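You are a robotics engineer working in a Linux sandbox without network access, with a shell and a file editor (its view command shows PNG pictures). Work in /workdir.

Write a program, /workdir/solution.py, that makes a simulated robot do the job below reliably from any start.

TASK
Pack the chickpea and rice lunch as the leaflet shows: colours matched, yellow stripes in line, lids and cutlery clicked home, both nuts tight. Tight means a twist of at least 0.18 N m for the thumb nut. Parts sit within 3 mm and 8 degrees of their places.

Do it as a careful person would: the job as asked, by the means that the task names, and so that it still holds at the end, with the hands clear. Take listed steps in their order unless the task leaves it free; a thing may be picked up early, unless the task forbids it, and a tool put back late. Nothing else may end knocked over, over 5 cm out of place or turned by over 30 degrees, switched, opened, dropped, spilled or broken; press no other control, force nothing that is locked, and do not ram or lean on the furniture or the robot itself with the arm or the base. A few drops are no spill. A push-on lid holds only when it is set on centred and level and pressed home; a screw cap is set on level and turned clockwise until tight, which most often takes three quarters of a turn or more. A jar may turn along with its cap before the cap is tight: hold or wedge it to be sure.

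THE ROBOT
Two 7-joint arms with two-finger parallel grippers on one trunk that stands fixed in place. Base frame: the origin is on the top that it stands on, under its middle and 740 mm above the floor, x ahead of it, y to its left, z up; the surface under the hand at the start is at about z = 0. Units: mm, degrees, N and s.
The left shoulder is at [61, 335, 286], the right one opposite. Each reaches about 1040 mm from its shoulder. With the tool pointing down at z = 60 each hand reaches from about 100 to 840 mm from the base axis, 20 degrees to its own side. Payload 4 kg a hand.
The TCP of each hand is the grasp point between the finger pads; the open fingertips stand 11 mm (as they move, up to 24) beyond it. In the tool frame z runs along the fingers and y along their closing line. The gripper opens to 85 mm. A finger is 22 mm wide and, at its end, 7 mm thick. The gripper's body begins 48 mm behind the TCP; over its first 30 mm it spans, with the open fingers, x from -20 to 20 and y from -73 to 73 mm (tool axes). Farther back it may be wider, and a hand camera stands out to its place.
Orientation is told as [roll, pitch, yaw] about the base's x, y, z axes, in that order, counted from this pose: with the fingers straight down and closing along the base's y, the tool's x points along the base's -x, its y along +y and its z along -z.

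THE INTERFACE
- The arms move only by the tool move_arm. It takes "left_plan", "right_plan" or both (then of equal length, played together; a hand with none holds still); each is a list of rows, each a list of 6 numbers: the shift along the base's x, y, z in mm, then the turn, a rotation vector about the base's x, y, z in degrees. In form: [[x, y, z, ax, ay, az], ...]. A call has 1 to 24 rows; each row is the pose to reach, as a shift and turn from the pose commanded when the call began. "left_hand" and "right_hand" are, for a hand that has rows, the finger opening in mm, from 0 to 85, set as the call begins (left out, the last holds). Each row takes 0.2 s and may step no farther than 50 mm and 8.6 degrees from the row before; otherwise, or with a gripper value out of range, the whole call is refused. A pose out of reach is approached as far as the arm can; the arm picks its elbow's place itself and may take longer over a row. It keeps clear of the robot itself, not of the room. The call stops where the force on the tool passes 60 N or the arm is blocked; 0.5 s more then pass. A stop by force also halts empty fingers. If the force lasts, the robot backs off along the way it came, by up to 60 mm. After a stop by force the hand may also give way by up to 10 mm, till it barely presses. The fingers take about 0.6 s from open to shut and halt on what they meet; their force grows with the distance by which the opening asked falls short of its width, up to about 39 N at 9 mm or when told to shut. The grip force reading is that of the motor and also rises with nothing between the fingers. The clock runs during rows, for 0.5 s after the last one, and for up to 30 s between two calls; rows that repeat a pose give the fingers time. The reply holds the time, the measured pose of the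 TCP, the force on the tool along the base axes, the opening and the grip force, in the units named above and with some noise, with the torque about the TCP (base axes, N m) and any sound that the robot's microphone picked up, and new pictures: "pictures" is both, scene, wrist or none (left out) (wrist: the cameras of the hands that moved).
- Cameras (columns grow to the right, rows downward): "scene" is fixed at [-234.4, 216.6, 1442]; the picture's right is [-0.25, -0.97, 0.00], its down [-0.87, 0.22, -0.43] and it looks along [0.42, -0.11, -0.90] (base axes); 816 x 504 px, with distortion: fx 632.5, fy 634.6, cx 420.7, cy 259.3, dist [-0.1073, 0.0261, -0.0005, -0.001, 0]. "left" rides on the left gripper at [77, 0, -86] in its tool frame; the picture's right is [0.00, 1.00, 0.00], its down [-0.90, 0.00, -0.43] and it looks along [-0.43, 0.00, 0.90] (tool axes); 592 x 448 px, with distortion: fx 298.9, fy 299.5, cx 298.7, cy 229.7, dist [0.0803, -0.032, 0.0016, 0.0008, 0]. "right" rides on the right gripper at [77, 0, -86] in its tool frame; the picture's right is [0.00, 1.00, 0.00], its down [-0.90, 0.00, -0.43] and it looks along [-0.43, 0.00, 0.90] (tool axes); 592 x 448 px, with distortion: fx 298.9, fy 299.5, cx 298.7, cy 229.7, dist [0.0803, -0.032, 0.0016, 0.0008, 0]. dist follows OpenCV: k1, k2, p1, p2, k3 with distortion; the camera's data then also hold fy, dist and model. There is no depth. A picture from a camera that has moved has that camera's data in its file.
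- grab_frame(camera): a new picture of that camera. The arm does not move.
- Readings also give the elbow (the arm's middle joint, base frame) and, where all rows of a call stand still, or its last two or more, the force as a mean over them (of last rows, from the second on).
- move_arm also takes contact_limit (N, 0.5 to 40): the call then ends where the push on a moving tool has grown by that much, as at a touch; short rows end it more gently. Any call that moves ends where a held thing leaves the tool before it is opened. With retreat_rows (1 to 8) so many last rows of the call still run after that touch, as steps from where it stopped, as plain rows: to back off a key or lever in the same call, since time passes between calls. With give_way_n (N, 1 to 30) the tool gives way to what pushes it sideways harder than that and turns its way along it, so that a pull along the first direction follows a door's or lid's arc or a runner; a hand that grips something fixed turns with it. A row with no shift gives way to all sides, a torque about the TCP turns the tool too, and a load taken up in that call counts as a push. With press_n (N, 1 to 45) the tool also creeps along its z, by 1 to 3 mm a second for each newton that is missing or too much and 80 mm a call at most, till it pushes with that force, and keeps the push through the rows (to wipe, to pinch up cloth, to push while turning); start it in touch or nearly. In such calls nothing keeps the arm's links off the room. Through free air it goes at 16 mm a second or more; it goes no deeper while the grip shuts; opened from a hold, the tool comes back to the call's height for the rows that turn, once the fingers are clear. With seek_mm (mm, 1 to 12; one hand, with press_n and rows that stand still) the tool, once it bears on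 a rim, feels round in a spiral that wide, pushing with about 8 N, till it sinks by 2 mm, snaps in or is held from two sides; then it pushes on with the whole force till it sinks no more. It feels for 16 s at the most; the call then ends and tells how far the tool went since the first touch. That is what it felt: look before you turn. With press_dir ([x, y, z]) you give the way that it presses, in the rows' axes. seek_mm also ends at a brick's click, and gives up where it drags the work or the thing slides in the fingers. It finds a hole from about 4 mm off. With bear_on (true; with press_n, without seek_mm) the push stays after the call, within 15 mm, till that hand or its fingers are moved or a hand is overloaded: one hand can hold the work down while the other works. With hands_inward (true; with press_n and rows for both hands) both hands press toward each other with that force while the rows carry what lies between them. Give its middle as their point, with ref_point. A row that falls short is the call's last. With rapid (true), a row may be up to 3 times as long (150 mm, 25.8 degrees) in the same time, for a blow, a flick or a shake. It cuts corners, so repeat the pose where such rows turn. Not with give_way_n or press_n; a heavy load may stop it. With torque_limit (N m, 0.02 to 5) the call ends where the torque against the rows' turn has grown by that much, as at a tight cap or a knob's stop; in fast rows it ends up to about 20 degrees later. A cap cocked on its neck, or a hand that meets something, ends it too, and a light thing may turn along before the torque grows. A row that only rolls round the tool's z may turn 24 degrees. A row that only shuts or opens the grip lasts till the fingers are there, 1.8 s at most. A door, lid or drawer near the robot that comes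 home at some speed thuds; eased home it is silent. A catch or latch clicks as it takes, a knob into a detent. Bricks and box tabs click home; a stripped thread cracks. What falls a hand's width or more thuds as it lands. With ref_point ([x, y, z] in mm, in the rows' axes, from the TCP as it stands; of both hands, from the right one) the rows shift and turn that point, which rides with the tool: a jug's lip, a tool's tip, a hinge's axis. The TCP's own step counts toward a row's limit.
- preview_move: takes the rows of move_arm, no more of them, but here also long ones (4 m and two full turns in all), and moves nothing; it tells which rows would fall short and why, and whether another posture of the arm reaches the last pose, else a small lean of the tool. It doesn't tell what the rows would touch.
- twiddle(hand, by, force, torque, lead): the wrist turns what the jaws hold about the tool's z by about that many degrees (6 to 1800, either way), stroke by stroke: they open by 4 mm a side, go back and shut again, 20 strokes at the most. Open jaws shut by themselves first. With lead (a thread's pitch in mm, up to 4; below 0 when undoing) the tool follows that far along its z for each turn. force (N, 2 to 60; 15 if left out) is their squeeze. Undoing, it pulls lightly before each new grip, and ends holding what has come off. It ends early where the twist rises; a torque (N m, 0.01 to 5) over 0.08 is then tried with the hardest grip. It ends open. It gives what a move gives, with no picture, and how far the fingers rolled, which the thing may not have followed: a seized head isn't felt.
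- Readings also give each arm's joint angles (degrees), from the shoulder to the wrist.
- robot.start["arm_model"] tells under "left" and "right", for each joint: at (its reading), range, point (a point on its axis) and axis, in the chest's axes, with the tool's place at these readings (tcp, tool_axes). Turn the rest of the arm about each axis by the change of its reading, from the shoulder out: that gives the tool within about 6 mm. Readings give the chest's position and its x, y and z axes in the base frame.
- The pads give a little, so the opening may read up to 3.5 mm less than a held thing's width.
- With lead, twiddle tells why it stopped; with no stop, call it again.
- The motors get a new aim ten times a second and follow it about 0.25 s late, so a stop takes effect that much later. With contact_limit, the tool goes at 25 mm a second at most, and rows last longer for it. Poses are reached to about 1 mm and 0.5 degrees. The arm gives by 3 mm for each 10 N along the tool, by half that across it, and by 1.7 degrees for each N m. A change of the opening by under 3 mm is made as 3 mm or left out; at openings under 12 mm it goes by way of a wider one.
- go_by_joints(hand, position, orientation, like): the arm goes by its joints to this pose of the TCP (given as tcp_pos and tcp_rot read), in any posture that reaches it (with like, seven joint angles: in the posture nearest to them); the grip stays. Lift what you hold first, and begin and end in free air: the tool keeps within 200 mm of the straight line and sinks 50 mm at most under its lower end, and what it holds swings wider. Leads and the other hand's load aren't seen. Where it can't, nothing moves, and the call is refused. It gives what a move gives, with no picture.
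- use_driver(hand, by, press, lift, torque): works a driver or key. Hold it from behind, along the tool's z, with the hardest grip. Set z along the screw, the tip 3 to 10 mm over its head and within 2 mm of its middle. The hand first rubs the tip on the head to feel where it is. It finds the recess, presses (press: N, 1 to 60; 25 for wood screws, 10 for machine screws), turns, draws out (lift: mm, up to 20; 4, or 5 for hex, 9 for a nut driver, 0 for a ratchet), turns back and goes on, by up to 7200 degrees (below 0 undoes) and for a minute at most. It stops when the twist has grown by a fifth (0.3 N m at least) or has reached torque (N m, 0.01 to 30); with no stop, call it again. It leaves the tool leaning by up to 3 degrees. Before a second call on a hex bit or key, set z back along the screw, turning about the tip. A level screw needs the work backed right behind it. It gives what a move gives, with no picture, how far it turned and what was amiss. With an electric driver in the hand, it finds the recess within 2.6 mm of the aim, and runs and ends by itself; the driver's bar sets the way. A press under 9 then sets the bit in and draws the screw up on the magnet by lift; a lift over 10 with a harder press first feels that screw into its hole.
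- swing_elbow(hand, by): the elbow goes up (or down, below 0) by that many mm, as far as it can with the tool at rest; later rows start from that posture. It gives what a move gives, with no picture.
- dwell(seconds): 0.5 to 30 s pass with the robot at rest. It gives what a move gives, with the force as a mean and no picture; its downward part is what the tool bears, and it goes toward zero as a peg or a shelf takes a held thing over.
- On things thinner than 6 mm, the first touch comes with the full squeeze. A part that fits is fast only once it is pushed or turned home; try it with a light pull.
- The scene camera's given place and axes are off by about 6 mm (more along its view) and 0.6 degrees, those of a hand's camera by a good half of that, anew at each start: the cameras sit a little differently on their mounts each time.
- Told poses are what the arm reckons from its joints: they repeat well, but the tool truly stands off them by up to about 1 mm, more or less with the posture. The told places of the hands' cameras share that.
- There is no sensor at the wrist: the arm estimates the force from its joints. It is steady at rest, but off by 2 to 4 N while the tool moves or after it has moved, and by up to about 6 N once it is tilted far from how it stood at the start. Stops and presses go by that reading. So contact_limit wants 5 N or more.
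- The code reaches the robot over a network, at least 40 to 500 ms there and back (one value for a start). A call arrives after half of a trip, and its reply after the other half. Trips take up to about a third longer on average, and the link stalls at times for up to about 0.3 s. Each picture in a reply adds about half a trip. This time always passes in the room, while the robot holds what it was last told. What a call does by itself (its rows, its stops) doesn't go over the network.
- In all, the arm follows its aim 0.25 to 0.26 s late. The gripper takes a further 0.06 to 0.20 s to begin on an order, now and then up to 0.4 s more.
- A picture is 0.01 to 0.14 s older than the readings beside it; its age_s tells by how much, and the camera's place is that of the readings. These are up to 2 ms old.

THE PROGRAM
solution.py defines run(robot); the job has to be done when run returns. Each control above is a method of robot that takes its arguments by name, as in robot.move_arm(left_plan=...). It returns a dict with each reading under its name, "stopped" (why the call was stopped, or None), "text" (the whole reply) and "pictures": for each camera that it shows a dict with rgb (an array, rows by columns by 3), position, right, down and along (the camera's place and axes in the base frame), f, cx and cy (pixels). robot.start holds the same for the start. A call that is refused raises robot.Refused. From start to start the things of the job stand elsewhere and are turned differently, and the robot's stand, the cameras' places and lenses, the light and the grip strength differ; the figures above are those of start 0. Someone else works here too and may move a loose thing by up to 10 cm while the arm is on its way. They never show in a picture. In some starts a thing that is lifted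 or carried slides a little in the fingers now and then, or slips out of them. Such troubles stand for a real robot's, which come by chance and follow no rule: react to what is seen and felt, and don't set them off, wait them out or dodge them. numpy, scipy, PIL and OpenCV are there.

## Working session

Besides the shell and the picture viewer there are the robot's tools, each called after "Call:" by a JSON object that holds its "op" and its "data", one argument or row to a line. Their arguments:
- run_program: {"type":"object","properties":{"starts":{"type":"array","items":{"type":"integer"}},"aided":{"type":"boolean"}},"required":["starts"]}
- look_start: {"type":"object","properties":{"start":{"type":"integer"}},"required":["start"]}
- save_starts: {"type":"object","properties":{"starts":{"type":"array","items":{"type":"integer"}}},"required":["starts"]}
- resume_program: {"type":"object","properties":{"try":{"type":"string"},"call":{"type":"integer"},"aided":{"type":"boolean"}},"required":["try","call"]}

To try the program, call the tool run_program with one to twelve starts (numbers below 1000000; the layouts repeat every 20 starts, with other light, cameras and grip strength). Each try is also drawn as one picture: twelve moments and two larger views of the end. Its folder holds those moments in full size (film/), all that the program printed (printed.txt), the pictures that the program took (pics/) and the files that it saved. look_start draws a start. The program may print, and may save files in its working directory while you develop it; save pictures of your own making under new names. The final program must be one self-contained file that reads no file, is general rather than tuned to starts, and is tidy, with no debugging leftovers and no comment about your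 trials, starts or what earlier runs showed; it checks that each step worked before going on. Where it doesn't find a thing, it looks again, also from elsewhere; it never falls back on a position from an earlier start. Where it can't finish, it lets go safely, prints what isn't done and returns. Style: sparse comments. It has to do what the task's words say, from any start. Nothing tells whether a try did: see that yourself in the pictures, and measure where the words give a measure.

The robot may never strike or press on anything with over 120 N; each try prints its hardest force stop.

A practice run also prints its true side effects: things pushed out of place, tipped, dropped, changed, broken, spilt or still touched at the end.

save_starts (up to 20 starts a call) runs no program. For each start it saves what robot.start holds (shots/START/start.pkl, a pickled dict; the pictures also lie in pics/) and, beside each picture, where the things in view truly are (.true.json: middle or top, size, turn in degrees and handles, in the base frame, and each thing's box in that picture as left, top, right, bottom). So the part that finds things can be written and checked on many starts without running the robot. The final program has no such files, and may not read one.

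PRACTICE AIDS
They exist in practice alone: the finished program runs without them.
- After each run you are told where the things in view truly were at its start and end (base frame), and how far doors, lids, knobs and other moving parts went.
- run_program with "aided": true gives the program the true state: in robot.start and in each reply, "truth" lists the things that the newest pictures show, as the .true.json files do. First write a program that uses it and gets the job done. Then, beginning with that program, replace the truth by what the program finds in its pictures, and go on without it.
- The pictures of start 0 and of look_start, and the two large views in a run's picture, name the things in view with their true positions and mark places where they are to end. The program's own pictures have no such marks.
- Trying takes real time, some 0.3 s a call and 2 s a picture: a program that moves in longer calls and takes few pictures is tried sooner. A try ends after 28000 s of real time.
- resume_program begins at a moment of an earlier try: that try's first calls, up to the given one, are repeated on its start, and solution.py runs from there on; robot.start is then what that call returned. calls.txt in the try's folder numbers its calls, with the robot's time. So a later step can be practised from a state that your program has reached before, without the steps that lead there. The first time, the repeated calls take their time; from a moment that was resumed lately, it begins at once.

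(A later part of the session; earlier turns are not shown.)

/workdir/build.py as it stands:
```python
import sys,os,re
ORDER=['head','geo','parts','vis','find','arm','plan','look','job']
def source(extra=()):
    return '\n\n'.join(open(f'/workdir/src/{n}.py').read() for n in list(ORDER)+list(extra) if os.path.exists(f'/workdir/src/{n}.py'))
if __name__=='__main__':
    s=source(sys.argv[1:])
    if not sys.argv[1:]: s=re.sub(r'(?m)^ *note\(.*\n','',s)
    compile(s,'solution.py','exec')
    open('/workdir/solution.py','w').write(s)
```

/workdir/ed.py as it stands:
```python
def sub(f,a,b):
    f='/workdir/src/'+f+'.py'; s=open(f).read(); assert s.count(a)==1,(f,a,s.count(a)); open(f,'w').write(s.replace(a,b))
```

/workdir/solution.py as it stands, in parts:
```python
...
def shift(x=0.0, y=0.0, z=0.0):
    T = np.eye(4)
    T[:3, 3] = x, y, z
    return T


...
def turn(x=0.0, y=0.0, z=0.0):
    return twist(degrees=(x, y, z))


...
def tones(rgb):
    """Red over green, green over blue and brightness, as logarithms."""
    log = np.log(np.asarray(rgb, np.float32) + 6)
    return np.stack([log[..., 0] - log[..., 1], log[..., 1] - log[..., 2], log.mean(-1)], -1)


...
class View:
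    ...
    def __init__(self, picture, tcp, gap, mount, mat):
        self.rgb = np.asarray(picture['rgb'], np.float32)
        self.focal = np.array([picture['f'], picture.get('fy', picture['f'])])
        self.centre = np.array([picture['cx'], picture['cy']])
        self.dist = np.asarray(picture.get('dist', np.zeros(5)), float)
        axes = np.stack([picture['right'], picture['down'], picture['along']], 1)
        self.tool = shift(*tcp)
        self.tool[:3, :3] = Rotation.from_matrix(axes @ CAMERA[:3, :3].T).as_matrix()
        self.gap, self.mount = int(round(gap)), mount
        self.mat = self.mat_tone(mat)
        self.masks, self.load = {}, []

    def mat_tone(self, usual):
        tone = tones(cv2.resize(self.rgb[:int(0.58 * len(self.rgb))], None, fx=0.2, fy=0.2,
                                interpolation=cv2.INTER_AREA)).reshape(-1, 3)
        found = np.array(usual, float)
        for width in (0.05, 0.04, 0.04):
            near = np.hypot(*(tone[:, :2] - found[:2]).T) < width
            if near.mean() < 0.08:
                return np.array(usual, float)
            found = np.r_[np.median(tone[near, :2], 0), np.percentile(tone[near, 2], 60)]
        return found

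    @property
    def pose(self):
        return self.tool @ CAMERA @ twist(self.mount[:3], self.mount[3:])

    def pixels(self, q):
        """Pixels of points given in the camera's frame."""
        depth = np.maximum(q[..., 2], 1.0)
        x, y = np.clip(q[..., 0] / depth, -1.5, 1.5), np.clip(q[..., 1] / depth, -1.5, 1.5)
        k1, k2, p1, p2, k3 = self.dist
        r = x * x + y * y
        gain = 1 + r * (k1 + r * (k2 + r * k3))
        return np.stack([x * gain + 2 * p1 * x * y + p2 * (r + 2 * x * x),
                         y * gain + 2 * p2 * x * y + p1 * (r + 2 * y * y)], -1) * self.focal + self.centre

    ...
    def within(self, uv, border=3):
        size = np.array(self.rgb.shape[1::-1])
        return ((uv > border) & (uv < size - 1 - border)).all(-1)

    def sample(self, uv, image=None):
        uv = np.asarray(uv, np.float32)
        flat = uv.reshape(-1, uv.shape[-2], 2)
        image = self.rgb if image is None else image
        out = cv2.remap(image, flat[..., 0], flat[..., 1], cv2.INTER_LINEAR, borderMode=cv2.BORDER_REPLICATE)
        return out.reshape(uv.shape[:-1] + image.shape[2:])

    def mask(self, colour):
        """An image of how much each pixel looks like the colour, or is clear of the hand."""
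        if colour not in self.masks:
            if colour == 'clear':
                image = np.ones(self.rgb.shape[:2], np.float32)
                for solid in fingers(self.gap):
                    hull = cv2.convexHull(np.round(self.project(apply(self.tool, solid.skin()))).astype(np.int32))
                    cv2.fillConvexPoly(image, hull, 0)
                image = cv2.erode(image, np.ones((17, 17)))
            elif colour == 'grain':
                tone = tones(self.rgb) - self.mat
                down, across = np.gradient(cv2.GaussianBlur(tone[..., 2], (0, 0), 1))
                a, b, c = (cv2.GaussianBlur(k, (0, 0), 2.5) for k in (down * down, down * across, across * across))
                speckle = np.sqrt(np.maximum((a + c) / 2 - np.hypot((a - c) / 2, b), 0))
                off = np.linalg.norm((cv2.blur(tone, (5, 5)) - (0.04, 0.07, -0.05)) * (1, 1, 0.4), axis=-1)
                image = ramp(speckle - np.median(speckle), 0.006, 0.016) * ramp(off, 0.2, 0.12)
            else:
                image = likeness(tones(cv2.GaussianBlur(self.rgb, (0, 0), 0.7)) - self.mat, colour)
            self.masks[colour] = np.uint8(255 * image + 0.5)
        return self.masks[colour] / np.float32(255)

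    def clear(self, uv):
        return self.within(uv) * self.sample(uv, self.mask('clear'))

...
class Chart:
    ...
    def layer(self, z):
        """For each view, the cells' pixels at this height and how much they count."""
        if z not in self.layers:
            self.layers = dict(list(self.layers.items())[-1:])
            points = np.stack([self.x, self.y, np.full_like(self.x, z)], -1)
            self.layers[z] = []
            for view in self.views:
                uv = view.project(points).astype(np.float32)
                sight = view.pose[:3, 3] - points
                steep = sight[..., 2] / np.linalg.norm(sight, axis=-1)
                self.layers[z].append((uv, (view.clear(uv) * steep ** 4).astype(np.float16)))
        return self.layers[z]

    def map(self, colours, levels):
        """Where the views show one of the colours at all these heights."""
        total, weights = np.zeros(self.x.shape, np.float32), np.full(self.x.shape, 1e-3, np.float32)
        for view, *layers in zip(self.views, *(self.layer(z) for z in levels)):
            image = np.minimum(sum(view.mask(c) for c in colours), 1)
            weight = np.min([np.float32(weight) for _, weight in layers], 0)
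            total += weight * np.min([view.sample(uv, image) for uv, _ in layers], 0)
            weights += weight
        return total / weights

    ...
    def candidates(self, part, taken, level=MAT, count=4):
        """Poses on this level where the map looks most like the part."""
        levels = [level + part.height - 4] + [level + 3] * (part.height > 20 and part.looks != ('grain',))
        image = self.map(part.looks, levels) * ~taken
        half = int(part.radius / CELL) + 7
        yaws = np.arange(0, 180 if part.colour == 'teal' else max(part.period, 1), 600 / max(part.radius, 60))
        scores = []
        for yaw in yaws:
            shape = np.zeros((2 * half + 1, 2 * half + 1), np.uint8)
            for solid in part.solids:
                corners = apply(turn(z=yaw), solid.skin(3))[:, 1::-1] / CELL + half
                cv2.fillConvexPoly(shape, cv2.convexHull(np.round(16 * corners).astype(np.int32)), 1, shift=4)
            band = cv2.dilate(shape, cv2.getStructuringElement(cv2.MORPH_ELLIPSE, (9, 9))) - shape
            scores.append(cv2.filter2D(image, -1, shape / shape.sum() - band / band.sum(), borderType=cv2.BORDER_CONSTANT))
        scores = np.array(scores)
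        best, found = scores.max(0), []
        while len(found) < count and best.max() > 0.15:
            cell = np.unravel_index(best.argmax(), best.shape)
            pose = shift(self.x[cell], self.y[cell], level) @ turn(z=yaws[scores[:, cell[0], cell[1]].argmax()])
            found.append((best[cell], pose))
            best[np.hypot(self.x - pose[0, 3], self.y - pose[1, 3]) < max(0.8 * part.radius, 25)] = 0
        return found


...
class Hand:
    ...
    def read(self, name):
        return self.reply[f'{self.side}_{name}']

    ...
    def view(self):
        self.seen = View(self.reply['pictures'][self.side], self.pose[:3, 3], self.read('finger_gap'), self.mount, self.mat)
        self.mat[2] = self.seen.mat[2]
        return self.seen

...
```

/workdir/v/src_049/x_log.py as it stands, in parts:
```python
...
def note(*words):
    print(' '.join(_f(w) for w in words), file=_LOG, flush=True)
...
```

```bash
cd /workdir && grep -n "\.rgb\|'rgb'" solution.py && cat > e60.py <<'E'
from ed import sub
sub('vis',"        self.rgb = np.asarray(picture['rgb'], np.float32)\n","        self.raw = np.asarray(picture['rgb'], np.uint8)\n")
sub('vis',"""    def mat_tone(self, usual):
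        tone = tones(cv2.resize(self.rgb[:int(0.58 * len(self.rgb))]""","""    @property
    def rgb(self):
        return self.raw.astype(np.float32)

    def mat_tone(self, usual):
        tone = tones(cv2.resize(self.rgb[:int(0.58 * len(self.raw))]""")
sub('vis',"np.array(self.rgb.shape[1::-1])","np.array(self.raw.shape[1::-1])")
sub('vis',"np.ones(self.rgb.shape[:2], np.float32)","np.ones(self.raw.shape[:2], np.float32)")
sub('find',"""For each view, the cells' pixels at this height and how much they count.""","""For each view, the cells' pixels at this height, in 32nds, and how much they count.""")
sub('find',"""                self.layers[z].append((uv, (view.clear(uv) * steep ** 4).astype(np.float16)))
""","""                self.layers[z].append((np.int16(np.round(32 * np.clip(uv, 0, 1000))),
                                       np.float16(view.clear(uv) * steep ** 4)))
""")
sub('find',"np.min([view.sample(uv, image) for uv, _ in layers], 0)","np.min([view.sample(np.float32(uv) / 32, image) for uv, _ in layers], 0)")
sub('find',"""        yaws = np.arange(0, 180 if part.colour == 'teal' else max(part.period, 1), 600 / max(part.radius, 60))
        scores = []
        for yaw in yaws:
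""","""        best, yaws, found = np.zeros(image.shape), np.zeros(image.shape), []
        for yaw in np.arange(0, 180 if part.colour == 'teal' else max(part.period, 1), 600 / max(part.radius, 60)):
""")
sub('find',"""            scores.append(cv2.filter2D(image, -1, shape / shape.sum() - band / band.sum(), borderType=cv2.BORDER_CONSTANT))
        scores = np.array(scores)
        best, found = scores.max(0), []
""","""            score = cv2.filter2D(image, -1, shape / shape.sum() - band / band.sum(), borderType=cv2.BORDER_CONSTANT)
            yaws[score > best] = yaw
            best = np.maximum(best, score)
""")
sub('find',"""            pose = shift(self.x[cell], self.y[cell], level) @ turn(z=yaws[scores[:, cell[0], cell[1]].argmax()])
            found.append((best[cell], pose))
""","""            found.append((best[cell], shift(self.x[cell], self.y[cell], level) @ turn(z=yaws[cell])))
""")
E
python3 e60.py && python3 build.py && diff v/sol_049.py solution.py; export OMP_NUM_THREADS=1 OPENBLAS_NUM_THREADS=1; timeout 200 python3 t60.py 049_start175; grep -n "\.views\b\|self\.seen\|self\.last_views" solution.py
```

```text
383:        self.rgb = np.asarray(picture['rgb'], np.float32)
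395:        tone = tones(cv2.resize(self.rgb[:int(0.58 * len(self.rgb))], None, fx=0.2, fy=0.2,
423:        size = np.array(self.rgb.shape[1::-1])
429:        image = self.rgb if image is None else image
437:                image = np.ones(self.rgb.shape[:2], np.float32)
443:                tone = tones(self.rgb) - self.mat
450:                image = likeness(tones(cv2.GaussianBlur(self.rgb, (0, 0), 0.7)) - self.mat, colour)
477:    tone = np.vstack([tones(view.sample(uv, cv2.blur(view.rgb, (5, 5))))[view.clear(uv) > 0.5] for view, uv in spots])
712:    shades = np.log(view.sample(uv, cv2.GaussianBlur(view.rgb, (0, 0), 0.7)) + 40)
383c383
<         self.rgb = np.asarray(picture['rgb'], np.float32)
---
>         self.raw = np.asarray(picture['rgb'], np.uint8)
393a394,397
>     @property
>     def rgb(self):
>         return self.raw.astype(np.float32)
> 
395c399
<         tone = tones(cv2.resize(self.rgb[:int(0.58 * len(self.rgb))], None, fx=0.2, fy=0.2,
---
>         tone = tones(cv2.resize(self.rgb[:int(0.58 * len(self.raw))], None, fx=0.2, fy=0.2,
423c427
<         size = np.array(self.rgb.shape[1::-1])
---
>         size = np.array(self.raw.shape[1::-1])
437c441
<                 image = np.ones(self.rgb.shape[:2], np.float32)
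---
>                 image = np.ones(self.raw.shape[:2], np.float32)
607c611
<         """For each view, the cells' pixels at this height and how much they count."""
---
>         """For each view, the cells' pixels at this height, in 32nds, and how much they count."""
616c620,621
<                 self.layers[z].append((uv, (view.clear(uv) * steep ** 4).astype(np.float16)))
---
>                 self.layers[z].append((np.int16(np.round(32 * np.clip(uv, 0, 1000))),
>                                        np.float16(view.clear(uv) * steep ** 4)))
625c630
<             total += weight * np.min([view.sample(uv, image) for uv, _ in layers], 0)
---
>             total += weight * np.min([view.sample(np.float32(uv) / 32, image) for uv, _ in layers], 0)
646,648c651,652
<         yaws = np.arange(0, 180 if part.colour == 'teal' else max(part.period, 1), 600 / max(part.radius, 60))
<         scores = []
<         for yaw in yaws:
---
>         best, yaws, found = np.zeros(image.shape), np.zeros(image.shape), []
>         for yaw in np.arange(0, 180 if part.colour == 'teal' else max(part.period, 1), 600 / max(part.radius, 60)):
654,656c658,660
<             scores.append(cv2.filter2D(image, -1, shape / shape.sum() - band / band.sum(), borderType=cv2.BORDER_CONSTANT))
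<         scores = np.array(scores)
<         best, found = scores.max(0), []
---
>             score = cv2.filter2D(image, -1, shape / shape.sum() - band / band.sum(), borderType=cv2.BORDER_CONSTANT)
>             yaws[score > best] = yaw
>             best = np.maximum(best, score)
659,660c663
<             pose = shift(self.x[cell], self.y[cell], level) @ turn(z=yaws[scores[:, cell[0], cell[1]].argmax()])
<             found.append((best[cell], pose))
---
>             found.append((best[cell], shift(self.x[cell], self.y[cell], level) @ turn(z=yaws[cell])))
import         cpu   0.3 peak 82 MB now 82
views          cpu   0.4 peak 101 MB now 101
ground         cpu   1.0 peak 181 MB now 168
606:        self.views, self.corner = views, np.array(bounds[::2])
616:            for view in self.views:
627:        for view, *layers in zip(self.views, *(self.layer(z) for z in levels)):
724:        views = best_views(chart.views, part, guess, obstacles)
839:        self.load = self.hold = self.seen = None
1037:        self.seen = View(self.reply['pictures'][self.side], self.pose[:3, 3], self.read('finger_gap'), self.mount, self.mat)
1038:        self.mat[2] = self.seen.mat[2]
1039:        return self.seen
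Traceback (most recent call last):
  File "/workdir/t60.py", line 17, in <module>
    S.search(C,[p for p in group if p.pose is None],[p for p in P if p.pose is not None],G.beyond); mem('search')
    ~~~~~~~~^^^^^^^^^^^^^^^^^^^^^^^^^^^^^^^^^^^^^^^^^^^^^^^^^^^^^^^^^^^^^^^^^^^^^^^^^^^^^^^^^^^^^^
  File "/workdir/solution.py", line 748, in search
    for offer in spot(chart, copy.copy(part).lay(lie), obstacles, taken, levels)]
                 ~~~~^^^^^^^^^^^^^^^^^^^^^^^^^^^^^^^^^^^^^^^^^^^^^^^^^^^^^^^^^^^
  File "/workdir/solution.py", line 722, in spot
    offers, top = [offer for level in levels for offer in chart.candidates(part, taken, level)], shift(z=part.height)
                                                          ~~~~~~~~~~~~~~~~^^^^^^^^^^^^^^^^^^^^
  File "/workdir/solution.py", line 664, in candidates
    best[np.hypot(self.x - pose[0, 3], self.y - pose[1, 3]) < max(0.8 * part.radius, 25)] = 0
                           ^^^^
NameError: name 'pose' is not defined
```

```bash
cd /workdir && cat > e61.py <<'E'
from ed import sub
sub('find',"""            found.append((best[cell], shift(self.x[cell], self.y[cell], level) @ turn(z=yaws[cell])))
""","""            pose = shift(self.x[cell], self.y[cell], level) @ turn(z=yaws[cell])
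            found.append((best[cell], pose))
""")
E
python3 e61.py && python3 build.py; export OMP_NUM_THREADS=1 OPENBLAS_NUM_THREADS=1; timeout 200 python3 t60.py 049_start175; for s in 167 170; do python3 t60.py 049_start$s | tail -3;  python3 t60.py 049_start$s v/sol_049.py | tail -3; done; python3 -m pyflakes solution.py 2>&1 | head; awk 'length>125' solution.py | wc -l; sed -n 700,737p solution.py
```

```text
import         cpu   0.3 peak 81 MB now 81
views          cpu   0.4 peak 101 MB now 101
ground         cpu   1.0 peak 181 MB now 168
search         cpu   6.2 peak 245 MB now 245
search         cpu  13.3 peak 279 MB now 279
search         cpu  13.3 peak 279 MB now 279
[]
[[473.7, 62.1, 6.0], [476.3, 361.1, 5.9], [475.2, -237.4, 6.0], [339.2, 177.3, 3.3], [306.7, 274.8, 0.7], [356.2, 446.2, 5.4], [191.9, 138.8, 5.9], [187.7, -179.9, 7.6], [267.1, -156.9, 7.5], [175.9, -257.2, 5.4], [194.0, -73.5, 7.4], [193.8, -389.0, 4.0], [369.4, -367.1, 3.0], [293.1, -381.9, 2.0], [373.6, -266.6, 9.5], [321.5, 21.1, 6.0], [575.0, 261.0, 0.4], [196.6, 31.2, 5.4], [293.0, -97.8, 8.0]]
search         cpu  13.5 peak 279 MB now 280
[]
[[472.2, 161.3, 6.0], [534.7, 462.4, 5.9], [473.2, -138.9, 5.9], [347.2, 318.6, 3.0], [180.0, 394.6, 0.2], [283.3, 598.4, 3.3], [312.7, 432.7, 1.0], [276.1, -183.0, 0.9], [173.6, -57.7, -0.3], [194.5, -249.6, 0.5], [309.6, -20.2, 1.8], [199.3, 74.9, 3.3], [333.5, -265.3, -1.2], [401.4, -300.7, -4.4], [333.3, -119.2, 2.2], [256.4, 143.6, 1.2], [345.7, 138.3, 1.2], [195.4, 154.7, -0.2], [183.0, 220.7, -2.7]]
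search         cpu  13.6 peak 389 MB now 352
[]
[[472.2, 161.3, 6.0], [534.7, 462.4, 5.9], [473.2, -138.9, 5.9], [347.2, 318.6, 3.0], [180.0, 394.6, 0.2], [283.3, 598.4, 3.3], [312.7, 432.7, 1.0], [276.1, -183.0, 0.9], [173.6, -57.7, -0.3], [194.5, -249.6, 0.5], [309.6, -20.2, 1.8], [199.3, 74.9, 3.3], [333.5, -265.3, -1.2], [401.4, -300.7, -4.4], [333.3, -119.2, 2.2], [256.4, 143.6, 1.2], [345.7, 138.3, 1.2], [195.4, 154.7, -0.2], [183.0, 220.7, -2.7]]
search         cpu  14.2 peak 279 MB now 279
[]
[[470.9, 162.2, 6.0], [544.5, 394.1, 6.0], [474.2, -88.6, 6.1], [304.9, 337.0, 6.7], [350.1, 435.1, 7.4], [252.7, 677.7, 5.2], [199.9, 471.0, 6.0], [223.2, -98.0, 8.6], [381.3, -20.4, 8.2], [186.4, -189.7, 7.3], [343.0, -102.0, 9.2], [260.3, -252.4, 2.1], [341.2, -228.2, 5.9], [336.0, 42.3, 7.1], [178.6, 81.2, 5.3], [220.9, 197.5, 6.7], [315.2, 192.6, 7.8], [183.4, -28.4, 4.6], [181.8, 315.0, 2.4]]
search         cpu  13.9 peak 388 MB now 352
[]
[[470.9, 162.2, 6.0], [544.5, 394.1, 6.0], [474.2, -88.6, 6.1], [304.9, 337.0, 6.7], [350.1, 435.1, 7.4], [252.7, 677.7, 5.2], [199.9, 471.0, 6.0], [223.2, -98.0, 8.6], [381.3, -20.4, 8.2], [186.4, -189.7, 7.3], [343.0, -102.0, 9.2], [260.3, -252.4, 2.1], [341.2, -228.2, 5.9], [336.0, 42.3, 7.1], [178.6, 81.2, 5.3], [220.9, 197.5, 6.7], [315.2, 192.6, 7.8], [183.4, -28.4, 4.6], [181.8, 315.0, 2.4]]
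python3.13: No module named pyflakes
0
        if solid.colour not in (None, 'teal'):
            top = np.c_[solid.points - 1.3 * solid.normals, np.full(len(solid.points), solid.high)]
            points = apply(pose @ solid.at, top)
            total += sum(v.sample(v.project(points)[None], v.mask(solid.colour)).mean() for v in views)
    return total


def flipped(part, view):
    """1 if the view shows a hollow face where a plain one should be or the reverse, -1 if not, 0 if it cannot tell."""
    solid = part.solids[0]
    eye = apply(inv(part.pose @ solid.at), view.pose[:3, 3])
    face = solid.high if eye[2] > solid.low else solid.low
    spokes = solid.points[:, None] - solid.normals[:, None] * np.arange(1.5, 9)[:, None]
    uv = view.project(apply(part.pose @ solid.at, np.insert(spokes, 2, face, axis=2)))
    if abs(eye[2] - face) < 0.5 * np.linalg.norm(eye) or view.clear(uv).mean() < 0.9:
        return 0
    shades = np.log(view.sample(uv, cv2.GaussianBlur(view.rgb, (0, 0), 0.7)) + 40)
    hollow = np.median(np.ptp(shades, axis=1).max(-1)) > 0.22
    return 1 if hollow != ((face == solid.high) == (solid.wall > 0)) else -1


def spot(chart, part, obstacles, taken, levels, leans=(0,)):
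    """The poses of the part that the chart's views bear out, each with its merit."""
    offers, top = [offer for level in levels for offer in chart.candidates(part, taken, level)], shift(z=part.height)
    for (score, guess), lean in product(offers, leans):
        views = best_views(chart.views, part, guess, obstacles)
        if lean:
            guess = fit(part, views, guess @ top @ turn(x=lean) @ inv(top), FREE, (8, 6), obstacles)[0]
        if part.colour == 'teal':
            pose = fit(part, views, guess, FLAT, (6, 3), obstacles)[0]
            pose = max((pose, pose @ turn(z=180)), key=lambda p: marks(part, views, p))
            pose, support = fit(part, views, pose, FLAT, (3, 1.5), obstacles)
            support += 0.2
        else:
            pose, support = fit(part, views, guess, FREE, (4, 2, 1), obstacles)
        core = apply(pose, [(0, 0, part.height), (0, 0, 0.65 * part.height)])
        buried = any(solid.clearance(at, core).min() < -4 for solid, at in obstacles)
        if support > 0.45 and support + score > 0.85 and not buried:
```

```bash
cd /workdir && python3 -c "import ast;ast.parse(open('solution.py').read())" && cp solution.py v/sol_050.py && rm -rf v/src_050 && cp -r src v/src_050 && grep -c "x_log\|note(" solution.py; ls runs | tail -3
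```

```text
0
049_start175
049_start176
049_start177
```

Call:
{"op": "run_program", "data": {
  "starts": [175,178,179,180,181,182,183,184,185]
}}

```text
start 175: the program ran to its end; ended at 1689 s after 726 calls; force stops 0; side effects: none; picture: runs/050_start175/film.png
truly, at the start (base frame, mm): deep lunch tier middle [473.0, 60.0, 70.0], turned -90.0 degrees; rice tub middle [355.0, 444.0, 29.0], turned -164.0 degrees; chickpea tub middle [186.0, 138.0, 29.0], turned -170.0 degrees; shallow lunch tier middle [475.0, 360.0, 28.0], turned -90.0 degrees; cilantro pot middle [373.0, -270.0, 21.0], turned 8.0 degrees; lemon pot middle [292.0, -390.0, 19.0], turned -171.0 degrees; yogurt pot middle [368.0, -370.0, 21.0], turned -150.0 degrees; chili pot middle [194.0, -394.0, 18.0], turned 97.0 degrees; lunch box cover middle [475.0, -240.0, 24.0], turned -90.0 degrees; rice tub lid middle [338.0, 176.0, 12.0], turned -70.0 degrees; chickpea tub lid middle [305.0, 273.0, 12.0], turned -92.0 degrees; green pot cap middle [193.0, -76.0, 12.0], turned -87.0 degrees; yellow pot cap middle [175.0, -260.0, 9.0], turned 5.0 degrees; blue pot cap middle [268.0, -160.0, 12.0], turned -125.0 degrees; orange pot cap middle [186.0, -183.0, 11.0], turned 109.0 degrees; lunch spoon middle [319.0, 20.0, 12.0], turned 173.0 degrees
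truly, at the end (base frame, mm): deep lunch tier middle [475.0, 60.0, 70.0], turned -91.0 degrees; shallow lunch tier middle [476.0, 61.0, 90.0], turned -91.0 degrees; lunch box cover middle [475.0, 60.0, 130.0], turned -91.0 degrees; lunch spoon middle [439.0, 62.0, 123.0], turned -91.0 degrees; lunch fork middle [511.0, 60.0, 123.0], turned -91.0 degrees; thumb nut middle [473.0, -46.0, 127.0], turned -97.0 degrees; thumb nut middle [477.0, 166.0, 127.0], turned -41.0 degrees; address label middle [220.0, -692.0, 75.0], turned -90.0 degrees; label feeder middle [246.0, -693.0, 38.0], turned -90.0 degrees; brown carton left top flap middle [205.0, -907.0, 9.0], turned to 0.0 degrees (shut 90.0, open 0.0); chickpea carton middle [48.0, -742.0, 21.0], turned 0.0 degrees; brown carton front top flap middle [209.0, -943.0, 2.0], turned to 0.0 degrees (shut 90.0, open 0.0); brown carton left wall middle [115.0, -907.0, 9.0], turned to 2.0 degrees (shut 90.0, open 0.0); rice box middle [48.0, -643.0, 20.0], turned 3.0 degrees; brown carton middle [115.0, -943.0, 2.0], turned -90.0 degrees
truly, parts that move: brown carton left top flap turns from 90 (shut) to 0 (open) degrees: 0 at the start, 0 to 0 on the way, 0 at the end; brown carton front top flap turns from 90 (shut) to 0 (open) degrees: 0 at the start, 0 to 0 on the way, 0 at the end; brown carton left wall turns from 90 (shut) to 0 (open) degrees: 2 at the start, 2 to 2 on the way, 2 at the end
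the green pot slipped out of the fingers; trying again
The lunch is packed.

start 178: the program ran to its end; ended at 1831 s after 826 calls; force stops 0; side effects: none; picture: runs/050_start178/film.png
truly, at the start (base frame, mm): deep lunch tier middle [473.0, 160.0, 70.0], turned -90.0 degrees; rice tub middle [240.0, 617.0, 27.0], turned 60.0 degrees; chickpea tub middle [305.0, 460.0, 29.0], turned -88.0 degrees; shallow lunch tier middle [522.0, 476.0, 28.0], turned -38.0 degrees; cilantro pot middle [194.0, 35.0, 21.0], turned 165.0 degrees; lemon pot middle [380.0, 53.0, 21.0], turned -174.0 degrees; lunch box cover middle [475.0, -140.0, 24.0], turned -90.0 degrees; rice tub lid middle [325.0, 289.0, 12.0], turned 70.0 degrees; chickpea tub lid middle [179.0, 337.0, 11.0], turned 64.0 degrees; green pot cap middle [257.0, 30.0, 12.0], turned -99.0 degrees; yellow pot cap middle [295.0, -296.0, 9.0], turned 168.0 degrees; blue pot cap middle [181.0, 152.0, 10.0], turned -130.0 degrees; orange pot cap middle [370.0, -192.0, 12.0], turned 80.0 degrees; lunch spoon middle [255.0, 141.0, 12.0], turned -90.0 degrees; lunch fork middle [315.0, 141.0, 12.0], turned -90.0 degrees; thumb nut middle [181.0, 91.0, 10.0], turned 155.0 degrees
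truly, at the end (base frame, mm): deep lunch tier middle [475.0, 161.0, 70.0], turned -90.0 degrees; shallow lunch tier middle [476.0, 160.0, 90.0], turned -90.0 degrees; lunch box cover middle [475.0, 160.0, 130.0], turned -90.0 degrees; lunch spoon middle [439.0, 161.0, 123.0], turned -91.0 degrees; lunch fork middle [511.0, 160.0, 123.0], turned -90.0 degrees; thumb nut middle [476.0, 267.0, 127.0], turned 24.0 degrees; thumb nut middle [475.0, 55.0, 127.0], turned 42.0 degrees; address label middle [220.0, -592.0, 75.0], turned -90.0 degrees; label feeder middle [246.0, -593.0, 38.0], turned -90.0 degrees; brown carton left top flap middle [205.0, -807.0, 9.0], turned to 0.0 degrees (shut 90.0, open 0.0); brown carton front top flap middle [209.0, -843.0, 2.0], turned to 0.0 degrees (shut 90.0, open 0.0); leaflet middle [469.0, -928.0, 133.0], turned -90.0 degrees; brown carton left wall middle [115.0, -807.0, 9.0], turned to 2.0 degrees (shut 90.0, open 0.0); chickpea carton middle [48.0, -643.0, 21.0], turned 0.0 degrees; leaflet middle [-150.0, 873.0, 363.0], turned 180.0 degrees; brown carton left bottom flap middle [25.0, -807.0, 9.0], turned to 0.0 degrees (shut 90.0, open 0.0)
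truly, parts that move: brown carton left top flap turns from 90 (shut) to 0 (open) degrees: 0 at the start, 0 to 0 on the way, 0 at the end; brown carton front top flap turns from 90 (shut) to 0 (open) degrees: 0 at the start, 0 to 0 on the way, 0 at the end; brown carton left wall turns from 90 (shut) to 0 (open) degrees: 2 at the start, 2 to 2 on the way, 2 at the end; brown carton left bottom flap turns from 90 (shut) to 0 (open) degrees: 0 at the start, 0 to 0 on the way, 0 at the end
the spoon slipped out of the fingers; trying again
the spoon slipped out of the fingers; trying again
the spoon slipped out of the fingers; trying again
The lunch is packed.

start 179: the program ran to its end; ended at 1311 s after 699 calls; force stops 0; side effects: none; picture: runs/050_start179/film.png
truly, at the start (base frame, mm): deep lunch tier middle [468.0, 100.0, 70.0], turned -90.0 degrees; rice tub middle [341.0, 503.0, 29.0], turned -136.0 degrees; chickpea tub middle [172.0, 501.0, 28.0], turned -162.0 degrees; shallow lunch tier middle [540.0, 391.0, 28.0], turned 46.0 degrees; cilantro pot middle [192.0, -48.0, 21.0], turned -46.0 degrees; lemon pot middle [261.0, -196.0, 21.0], turned 137.0 degrees; yogurt pot middle [181.0, -170.0, 20.0], turned 1.0 degrees; chili pot middle [344.0, -286.0, 21.0], turned 130.0 degrees; lunch box cover middle [473.0, -200.0, 24.0], turned -90.0 degrees; rice tub lid middle [304.0, 187.0, 12.0], turned 168.0 degrees; chickpea tub lid middle [179.0, 184.0, 11.0], turned 3.0 degrees; green pot cap middle [180.0, -394.0, 6.0], turned 94.0 degrees; yellow pot cap middle [270.0, -276.0, 12.0], turned 55.0 degrees; blue pot cap middle [293.0, -70.0, 12.0], turned 115.0 degrees; orange pot cap middle [331.0, -203.0, 12.0], turned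 95.0 degrees; lunch spoon middle [210.0, 52.0, 12.0], turned 19.0 degrees
truly, at the end (base frame, mm): deep lunch tier middle [469.0, 99.0, 70.0], turned -90.0 degrees; shallow lunch tier middle [470.0, 99.0, 90.0], turned -90.0 degrees; lunch box cover middle [470.0, 99.0, 130.0], turned -90.0 degrees; lunch spoon middle [434.0, 100.0, 123.0], turned -90.0 degrees; lunch fork middle [506.0, 100.0, 123.0], turned -90.0 degrees; thumb nut middle [469.0, 205.0, 127.0], turned -179.0 degrees; thumb nut middle [468.0, -7.0, 127.0], turned -174.0 degrees; address label middle [220.0, -692.0, 75.0], turned -90.0 degrees; label feeder middle [246.0, -693.0, 38.0], turned -90.0 degrees; brown carton left top flap middle [205.0, -907.0, 9.0], turned to 0.0 degrees (shut 90.0, open 0.0); chickpea carton middle [48.0, -742.0, 21.0], turned 0.0 degrees; leaflet middle [-150.0, 773.0, 363.0], turned 180.0 degrees; brown carton front top flap middle [209.0, -943.0, 2.0], turned to 0.0 degrees (shut 90.0, open 0.0); brown carton left wall middle [115.0, -907.0, 9.0], turned to 2.0 degrees (shut 90.0, open 0.0); rice box middle [48.0, -643.0, 20.0], turned 3.0 degrees; brown carton middle [115.0, -943.0, 2.0], turned -90.0 degrees
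truly, parts that move: brown carton left top flap turns from 90 (shut) to 0 (open) degrees: 0 at the start, 0 to 0 on the way, 0 at the end; brown carton front top flap turns from 90 (shut) to 0 (open) degrees: 0 at the start, 0 to 0 on the way, 0 at the end; brown carton left wall turns from 90 (shut) to 0 (open) degrees: 2 at the start, 2 to 2 on the way, 2 at the end
The lunch is packed.

start 180: the program ran to its end; ended at 1388 s after 726 calls; force stops 0; side effects: none; picture: runs/050_start180/film.png
truly, at the start (base frame, mm): deep lunch tier middle [473.0, 60.0, 70.0], turned -90.0 degrees; rice tub middle [333.0, 495.0, 29.0], turned -30.0 degrees; chickpea tub middle [536.0, 249.0, 29.0], turned 96.0 degrees; shallow lunch tier middle [535.0, 394.0, 28.0], turned -166.0 degrees; cilantro pot middle [380.0, -239.0, 21.0], turned 98.0 degrees; lemon pot middle [321.0, -27.0, 21.0], turned 116.0 degrees; yogurt pot middle [369.0, -338.0, 21.0], turned -103.0 degrees; chili pot middle [375.0, 99.0, 21.0], turned 12.0 degrees; lunch box cover middle [475.0, -240.0, 24.0], turned -90.0 degrees; rice tub lid middle [202.0, 119.0, 12.0], turned 46.0 degrees; chickpea tub lid middle [218.0, 320.0, 12.0], turned -121.0 degrees; green pot cap middle [276.0, -160.0, 12.0], turned 37.0 degrees; yellow pot cap middle [178.0, -234.0, 10.0], turned 119.0 degrees; blue pot cap middle [281.0, -397.0, 9.0], turned 151.0 degrees; orange pot cap middle [183.0, -133.0, 10.0], turned -23.0 degrees; lunch spoon middle [210.0, -7.0, 12.0], turned 165.0 degrees
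truly, at the end (base frame, mm): deep lunch tier middle [474.0, 62.0, 70.0], turned -91.0 degrees; shallow lunch tier middle [474.0, 61.0, 90.0], turned -91.0 degrees; lunch box cover middle [474.0, 62.0, 130.0], turned -91.0 degrees; lunch spoon middle [438.0, 63.0, 123.0], turned -91.0 degrees; lunch fork middle [510.0, 62.0, 123.0], turned -91.0 degrees; thumb nut middle [472.0, -44.0, 127.0], turned 68.0 degrees; thumb nut middle [475.0, 168.0, 127.0], turned -17.0 degrees; address label middle [220.0, -692.0, 75.0], turned -90.0 degrees; label feeder middle [246.0, -693.0, 38.0], turned -90.0 degrees; brown carton left top flap middle [205.0, -907.0, 9.0], turned to 0.0 degrees (shut 90.0, open 0.0); chickpea carton middle [48.0, -742.0, 21.0], turned 0.0 degrees; leaflet middle [-150.0, 773.0, 363.0], turned 180.0 degrees; brown carton front top flap middle [209.0, -943.0, 2.0], turned to 0.0 degrees (shut 90.0, open 0.0); brown carton left wall middle [115.0, -907.0, 9.0], turned to 2.0 degrees (shut 90.0, open 0.0); rice box middle [48.0, -643.0, 20.0], turned 3.0 degrees; brown carton middle [115.0, -943.0, 2.0], turned -90.0 degrees
truly, parts that move: brown carton left top flap turns from 90 (shut) to 0 (open) degrees: 0 at the start, 0 to 0 on the way, 0 at the end; brown carton front top flap turns from 90 (shut) to 0 (open) degrees: 0 at the start, 0 to 0 on the way, 0 at the end; brown carton left wall turns from 90 (shut) to 0 (open) degrees: 2 at the start, 2 to 2 on the way, 2 at the end
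The lunch is packed.

start 181: the program ran to its end; ended at 1929 s after 825 calls; force stops 0; side effects: none; picture: runs/050_start181/film.png
truly, at the start (base frame, mm): deep lunch tier middle [473.0, 160.0, 70.0], turned -90.0 degrees; rice tub middle [305.0, 622.0, 27.0], turned 156.0 degrees; chickpea tub middle [237.0, 468.0, 29.0], turned -83.0 degrees; shallow lunch tier middle [549.0, 442.0, 28.0], turned -6.0 degrees; cilantro pot middle [260.0, -62.0, 21.0], turned -76.0 degrees; lemon pot middle [284.0, 270.0, 21.0], turned 123.0 degrees; yogurt pot middle [177.0, -68.0, 19.0], turned -69.0 degrees; chili pot middle [276.0, -171.0, 21.0], turned 41.0 degrees; lunch box cover middle [473.0, -154.0, 24.0], turned -90.0 degrees; rice tub lid middle [197.0, 85.0, 12.0], turned -87.0 degrees; chickpea tub lid middle [305.0, 373.0, 12.0], turned -92.0 degrees; green pot cap middle [364.0, 156.0, 12.0], turned -91.0 degrees; yellow pot cap middle [207.0, -135.0, 12.0], turned 165.0 degrees; blue pot cap middle [194.0, 16.0, 12.0], turned -173.0 degrees; orange pot cap middle [339.0, -244.0, 12.0], turned 34.0 degrees; lunch spoon middle [208.0, 178.0, 12.0], turned 7.0 degrees
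truly, at the end (base frame, mm): deep lunch tier middle [474.0, 161.0, 70.0], turned -90.0 degrees; shallow lunch tier middle [474.0, 161.0, 90.0], turned -90.0 degrees; lunch box cover middle [474.0, 161.0, 130.0], turned -90.0 degrees; lunch spoon middle [438.0, 162.0, 123.0], turned -90.0 degrees; lunch fork middle [510.0, 161.0, 123.0], turned -90.0 degrees; thumb nut middle [474.0, 55.0, 127.0], turned 152.0 degrees; thumb nut middle [474.0, 267.0, 127.0], turned 175.0 degrees; address label middle [220.0, -592.0, 75.0], turned -90.0 degrees; label feeder middle [246.0, -593.0, 38.0], turned -90.0 degrees; brown carton left top flap middle [205.0, -807.0, 9.0], turned to 0.0 degrees (shut 90.0, open 0.0); brown carton front top flap middle [209.0, -843.0, 2.0], turned to 0.0 degrees (shut 90.0, open 0.0); leaflet middle [469.0, -928.0, 133.0], turned -90.0 degrees; brown carton left wall middle [115.0, -807.0, 9.0], turned to 2.0 degrees (shut 90.0, open 0.0); brown carton middle [115.0, -843.0, 2.0], turned -90.0 degrees; chickpea carton middle [48.0, -643.0, 21.0], turned 0.0 degrees; leaflet middle [-150.0, 873.0, 363.0], turned 180.0 degrees
truly, parts that move: brown carton left top flap turns from 90 (shut) to 0 (open) degrees: 0 at the start, 0 to 0 on the way, 0 at the end; brown carton front top flap turns from 90 (shut) to 0 (open) degrees: 0 at the start, 0 to 0 on the way, 0 at the end; brown carton left wall turns from 90 (shut) to 0 (open) degrees: 2 at the start, 2 to 2 on the way, 2 at the end
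the white tub slipped out of the fingers; trying again
the white tub is not where it was; trying again
the nut did not get tight; trying again
The lunch is packed.

start 182: the program ran to its end; ended at 1666 s after 806 calls; force stops 0; side effects: none; picture: runs/050_start182/film.png
truly, at the start (base frame, mm): deep lunch tier middle [473.0, 160.0, 70.0], turned -90.0 degrees; rice tub middle [342.0, 559.0, 29.0], turned -124.0 degrees; chickpea tub middle [195.0, 458.0, 29.0], turned 15.0 degrees; shallow lunch tier middle [499.0, 439.0, 28.0], turned -99.0 degrees; cilantro pot middle [359.0, -62.0, 21.0], turned 23.0 degrees; lemon pot middle [367.0, 141.0, 21.0], turned 82.0 degrees; yogurt pot middle [278.0, -135.0, 21.0], turned 153.0 degrees; chili pot middle [275.0, -293.0, 18.0], turned 86.0 degrees; lunch box cover middle [475.0, -140.0, 24.0], turned -90.0 degrees; rice tub lid middle [187.0, 354.0, 12.0], turned 90.0 degrees; chickpea tub lid middle [242.0, 268.0, 12.0], turned -106.0 degrees; green pot cap middle [178.0, -198.0, 10.0], turned -149.0 degrees; yellow pot cap middle [337.0, -249.0, 12.0], turned -25.0 degrees; blue pot cap middle [198.0, -275.0, 10.0], turned 153.0 degrees; orange pot cap middle [264.0, -11.0, 12.0], turned 9.0 degrees; lunch spoon middle [220.0, 183.0, 12.0], turned -168.0 degrees
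truly, at the end (base frame, mm): deep lunch tier middle [473.0, 161.0, 70.0], turned -90.0 degrees; shallow lunch tier middle [474.0, 160.0, 90.0], turned -90.0 degrees; lunch box cover middle [474.0, 161.0, 130.0], turned -90.0 degrees; lunch spoon middle [438.0, 162.0, 123.0], turned -90.0 degrees; lunch fork middle [510.0, 161.0, 123.0], turned -90.0 degrees; thumb nut middle [474.0, 267.0, 127.0], turned 77.0 degrees; thumb nut middle [473.0, 55.0, 127.0], turned 111.0 degrees; address label middle [220.0, -592.0, 75.0], turned -90.0 degrees; label feeder middle [246.0, -593.0, 38.0], turned -90.0 degrees; leaflet middle [469.0, -928.0, 133.0], turned -90.0 degrees; leaflet middle [-150.0, 873.0, 363.0], turned 180.0 degrees
the yellow cap slipped out of the fingers; trying again
the yellow cap is not where it was; trying again
The lunch is packed.

start 183: the program ran to its end; ended at 1584 s after 772 calls; force stops 0; side effects: none; picture: runs/050_start183/film.png
truly, at the start (base frame, mm): deep lunch tier middle [473.0, 160.0, 70.0], turned -90.0 degrees; rice tub middle [277.0, 572.0, 29.0], turned -121.0 degrees; chickpea tub middle [181.0, 373.0, 28.0], turned 54.0 degrees; shallow lunch tier middle [556.0, 509.0, 28.0], turned 171.0 degrees; cilantro pot middle [226.0, -156.0, 21.0], turned -174.0 degrees; lemon pot middle [383.0, 187.0, 21.0], turned 0.0 degrees; yogurt pot middle [344.0, -267.0, 21.0], turned -176.0 degrees; chili pot middle [182.0, 175.0, 19.0], turned -3.0 degrees; lunch box cover middle [475.0, -140.0, 24.0], turned -90.0 degrees; rice tub lid middle [305.0, 285.0, 12.0], turned -92.0 degrees; chickpea tub lid middle [305.0, 373.0, 12.0], turned -92.0 degrees; green pot cap middle [249.0, 29.0, 12.0],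 turned -173.0 degrees; yellow pot cap middle [184.0, -272.0, 9.0], turned -82.0 degrees; blue pot cap middle [318.0, -81.0, 12.0], turned 118.0 degrees; orange pot cap middle [187.0, -80.0, 11.0], turned 74.0 degrees; lunch spoon middle [259.0, 163.0, 12.0], turned 90.0 degrees
truly, at the end (base frame, mm): deep lunch tier middle [472.0, 162.0, 70.0], turned -90.0 degrees; shallow lunch tier middle [473.0, 161.0, 90.0], turned -90.0 degrees; lunch box cover middle [473.0, 162.0, 130.0], turned -90.0 degrees; lunch spoon middle [437.0, 162.0, 123.0], turned -90.0 degrees; lunch fork middle [509.0, 162.0, 123.0], turned -90.0 degrees; thumb nut middle [472.0, 56.0, 127.0], turned 0.0 degrees; thumb nut middle [472.0, 268.0, 127.0], turned -74.0 degrees; address label middle [220.0, -592.0, 75.0], turned -90.0 degrees; label feeder middle [246.0, -593.0, 38.0], turned -90.0 degrees; leaflet middle [469.0, -928.0, 133.0], turned -90.0 degrees; leaflet middle [-150.0, 873.0, 363.0], turned 180.0 degrees
the blue pot slipped out of the fingers; trying again
The lunch is packed.

start 184: the program ran to its end; ended at 1318 s after 692 calls; force stops 0; side effects: none; picture: runs/050_start184/film.png
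truly, at the start (base frame, mm): deep lunch tier middle [464.0, 151.0, 70.0], turned -89.0 degrees; rice tub middle [300.0, 574.0, 29.0], turned 36.0 degrees; chickpea tub middle [351.0, 459.0, 29.0], turned 86.0 degrees; shallow lunch tier middle [497.0, 420.0, 28.0], turned -101.0 degrees; cilantro pot middle [344.0, -186.0, 21.0], turned 10.0 degrees; lemon pot middle [389.0, -39.0, 21.0], turned -71.0 degrees; yogurt pot middle [335.0, -103.0, 21.0], turned 116.0 degrees; chili pot middle [192.0, -18.0, 21.0], turned -4.0 degrees; lunch box cover middle [466.0, -212.0, 24.0], turned -97.0 degrees; rice tub lid middle [187.0, 306.0, 12.0], turned -35.0 degrees; chickpea tub lid middle [327.0, 327.0, 12.0], turned -129.0 degrees; green pot cap middle [182.0, -171.0, 11.0], turned -45.0 degrees; yellow pot cap middle [276.0, -302.0, 10.0], turned 75.0 degrees; blue pot cap middle [254.0, -86.0, 12.0], turned -89.0 degrees; orange pot cap middle [180.0, 54.0, 11.0], turned 70.0 degrees; lunch spoon middle [213.0, 155.0, 12.0], turned -31.0 degrees
truly, at the end (base frame, mm): deep lunch tier middle [464.0, 151.0, 70.0], turned -89.0 degrees; shallow lunch tier middle [464.0, 151.0, 90.0], turned -89.0 degrees; lunch box cover middle [464.0, 151.0, 130.0], turned -89.0 degrees; lunch spoon middle [428.0, 151.0, 123.0], turned -90.0 degrees; lunch fork middle [500.0, 152.0, 123.0], turned -89.0 degrees; thumb nut middle [463.0, 257.0, 127.0], turned 114.0 degrees; thumb nut middle [465.0, 45.0, 127.0], turned -90.0 degrees; address label middle [220.0, -592.0, 75.0], turned -90.0 degrees; label feeder middle [246.0, -593.0, 38.0], turned -90.0 degrees; brown carton left top flap middle [205.0, -807.0, 9.0], turned to 0.0 degrees (shut 90.0, open 0.0); brown carton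 front top flap middle [209.0, -843.0, 2.0], turned to 0.0 degrees (shut 90.0, open 0.0); leaflet middle [469.0, -928.0, 133.0], turned -90.0 degrees; brown carton left wall middle [115.0, -807.0, 9.0], turned to 2.0 degrees (shut 90.0, open 0.0); chickpea carton middle [48.0, -643.0, 21.0], turned 0.0 degrees; brown carton left bottom flap middle [25.0, -807.0, 9.0], turned to 0.0 degrees (shut 90.0, open 0.0)
truly, parts that move: brown carton left top flap turns from 90 (shut) to 0 (open) degrees: 0 at the start, 0 to 0 on the way, 0 at the end; brown carton front top flap turns from 90 (shut) to 0 (open) degrees: 0 at the start, 0 to 0 on the way, 0 at the end; brown carton left wall turns from 90 (shut) to 0 (open) degrees: 2 at the start, 2 to 2 on the way, 2 at the end; brown carton left bottom flap turns from 90 (shut) to 0 (open) degrees: 0 at the start, 0 to 0 on the way, 0 at the end
The lunch is packed.

start 185: the program ran to its end; ended at 1388 s after 709 calls; force stops 0; side effects: none; picture: runs/050_start185/film.png
truly, at the start (base frame, mm): deep lunch tier middle [473.0, 160.0, 70.0], turned -90.0 degrees; rice tub middle [238.0, 605.0, 28.0], turned 106.0 degrees; chickpea tub middle [267.0, 495.0, 29.0], turned 57.0 degrees; shallow lunch tier middle [500.0, 428.0, 28.0], turned -178.0 degrees; cilantro pot middle [404.0, -17.0, 21.0], turned 102.0 degrees; lemon pot middle [262.0, 159.0, 21.0], turned -7.0 degrees; yogurt pot middle [178.0, -240.0, 19.0], turned 178.0 degrees; chili pot middle [177.0, 221.0, 19.0], turned -137.0 degrees; lunch box cover middle [451.0, -195.0, 24.0], turned -81.0 degrees; rice tub lid middle [305.0, 285.0, 12.0], turned -92.0 degrees; chickpea tub lid middle [305.0, 373.0, 12.0],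 turned -92.0 degrees; green pot cap middle [308.0, -58.0, 12.0], turned 168.0 degrees; yellow pot cap middle [331.0, -287.0, 10.0], turned -8.0 degrees; blue pot cap middle [225.0, -87.0, 12.0], turned 31.0 degrees; lunch spoon middle [186.0, 21.0, 11.0], turned -38.0 degrees; lunch fork middle [315.0, 141.0, 12.0], turned -90.0 degrees
truly, at the end (base frame, mm): deep lunch tier middle [473.0, 160.0, 70.0], turned -90.0 degrees; shallow lunch tier middle [473.0, 160.0, 90.0], turned -91.0 degrees; lunch box cover middle [473.0, 160.0, 130.0], turned -90.0 degrees; lunch spoon middle [437.0, 161.0, 123.0], turned -90.0 degrees; lunch fork middle [509.0, 160.0, 123.0], turned -90.0 degrees; thumb nut middle [474.0, 266.0, 127.0], turned -106.0 degrees; thumb nut middle [473.0, 55.0, 127.0], turned 92.0 degrees; address label middle [220.0, -592.0, 75.0], turned -90.0 degrees; label feeder middle [246.0, -593.0, 38.0], turned -90.0 degrees; brown carton left top flap middle [205.0, -807.0, 9.0], turned to 0.0 degrees (shut 90.0, open 0.0); brown carton front top flap middle [209.0, -843.0, 2.0], turned to 0.0 degrees (shut 90.0, open 0.0); leaflet middle [469.0, -928.0, 133.0], turned -90.0 degrees; brown carton left wall middle [115.0, -807.0, 9.0], turned to 2.0 degrees (shut 90.0, open 0.0); chickpea carton middle [48.0, -643.0, 21.0], turned 0.0 degrees; leaflet middle [-150.0, 873.0, 363.0], turned 180.0 degrees; brown carton left bottom flap middle [25.0, -807.0, 9.0], turned to 0.0 degrees (shut 90.0, open 0.0)
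truly, parts that move: brown carton left top flap turns from 90 (shut) to 0 (open) degrees: 0 at the start, 0 to 0 on the way, 0 at the end; brown carton front top flap turns from 90 (shut) to 0 (open) degrees: 0 at the start, 0 to 0 on the way, 0 at the end; brown carton left wall turns from 90 (shut) to 0 (open) degrees: 2 at the start, 2 to 2 on the way, 2 at the end; brown carton left bottom flap turns from 90 (shut) to 0 (open) degrees: 0 at the start, 0 to 0 on the way, 0 at the end
The lunch is packed.
```

```bash
cd /workdir; export OMP_NUM_THREADS=1 OPENBLAS_NUM_THREADS=1; timeout 500 python3 t56.py 050 175:475:60:-91 178:475:161:-90 179:469:99:-90 180:474:62:-91 181:474:161:-90 182:473:161:-90 183:472:162:-90 184:464:151:-89 185:473:160:-90; ls -la v/a.png
```

```text
-rw-r--r-- 1 agent agent 2337613 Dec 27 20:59 v/a.png
```

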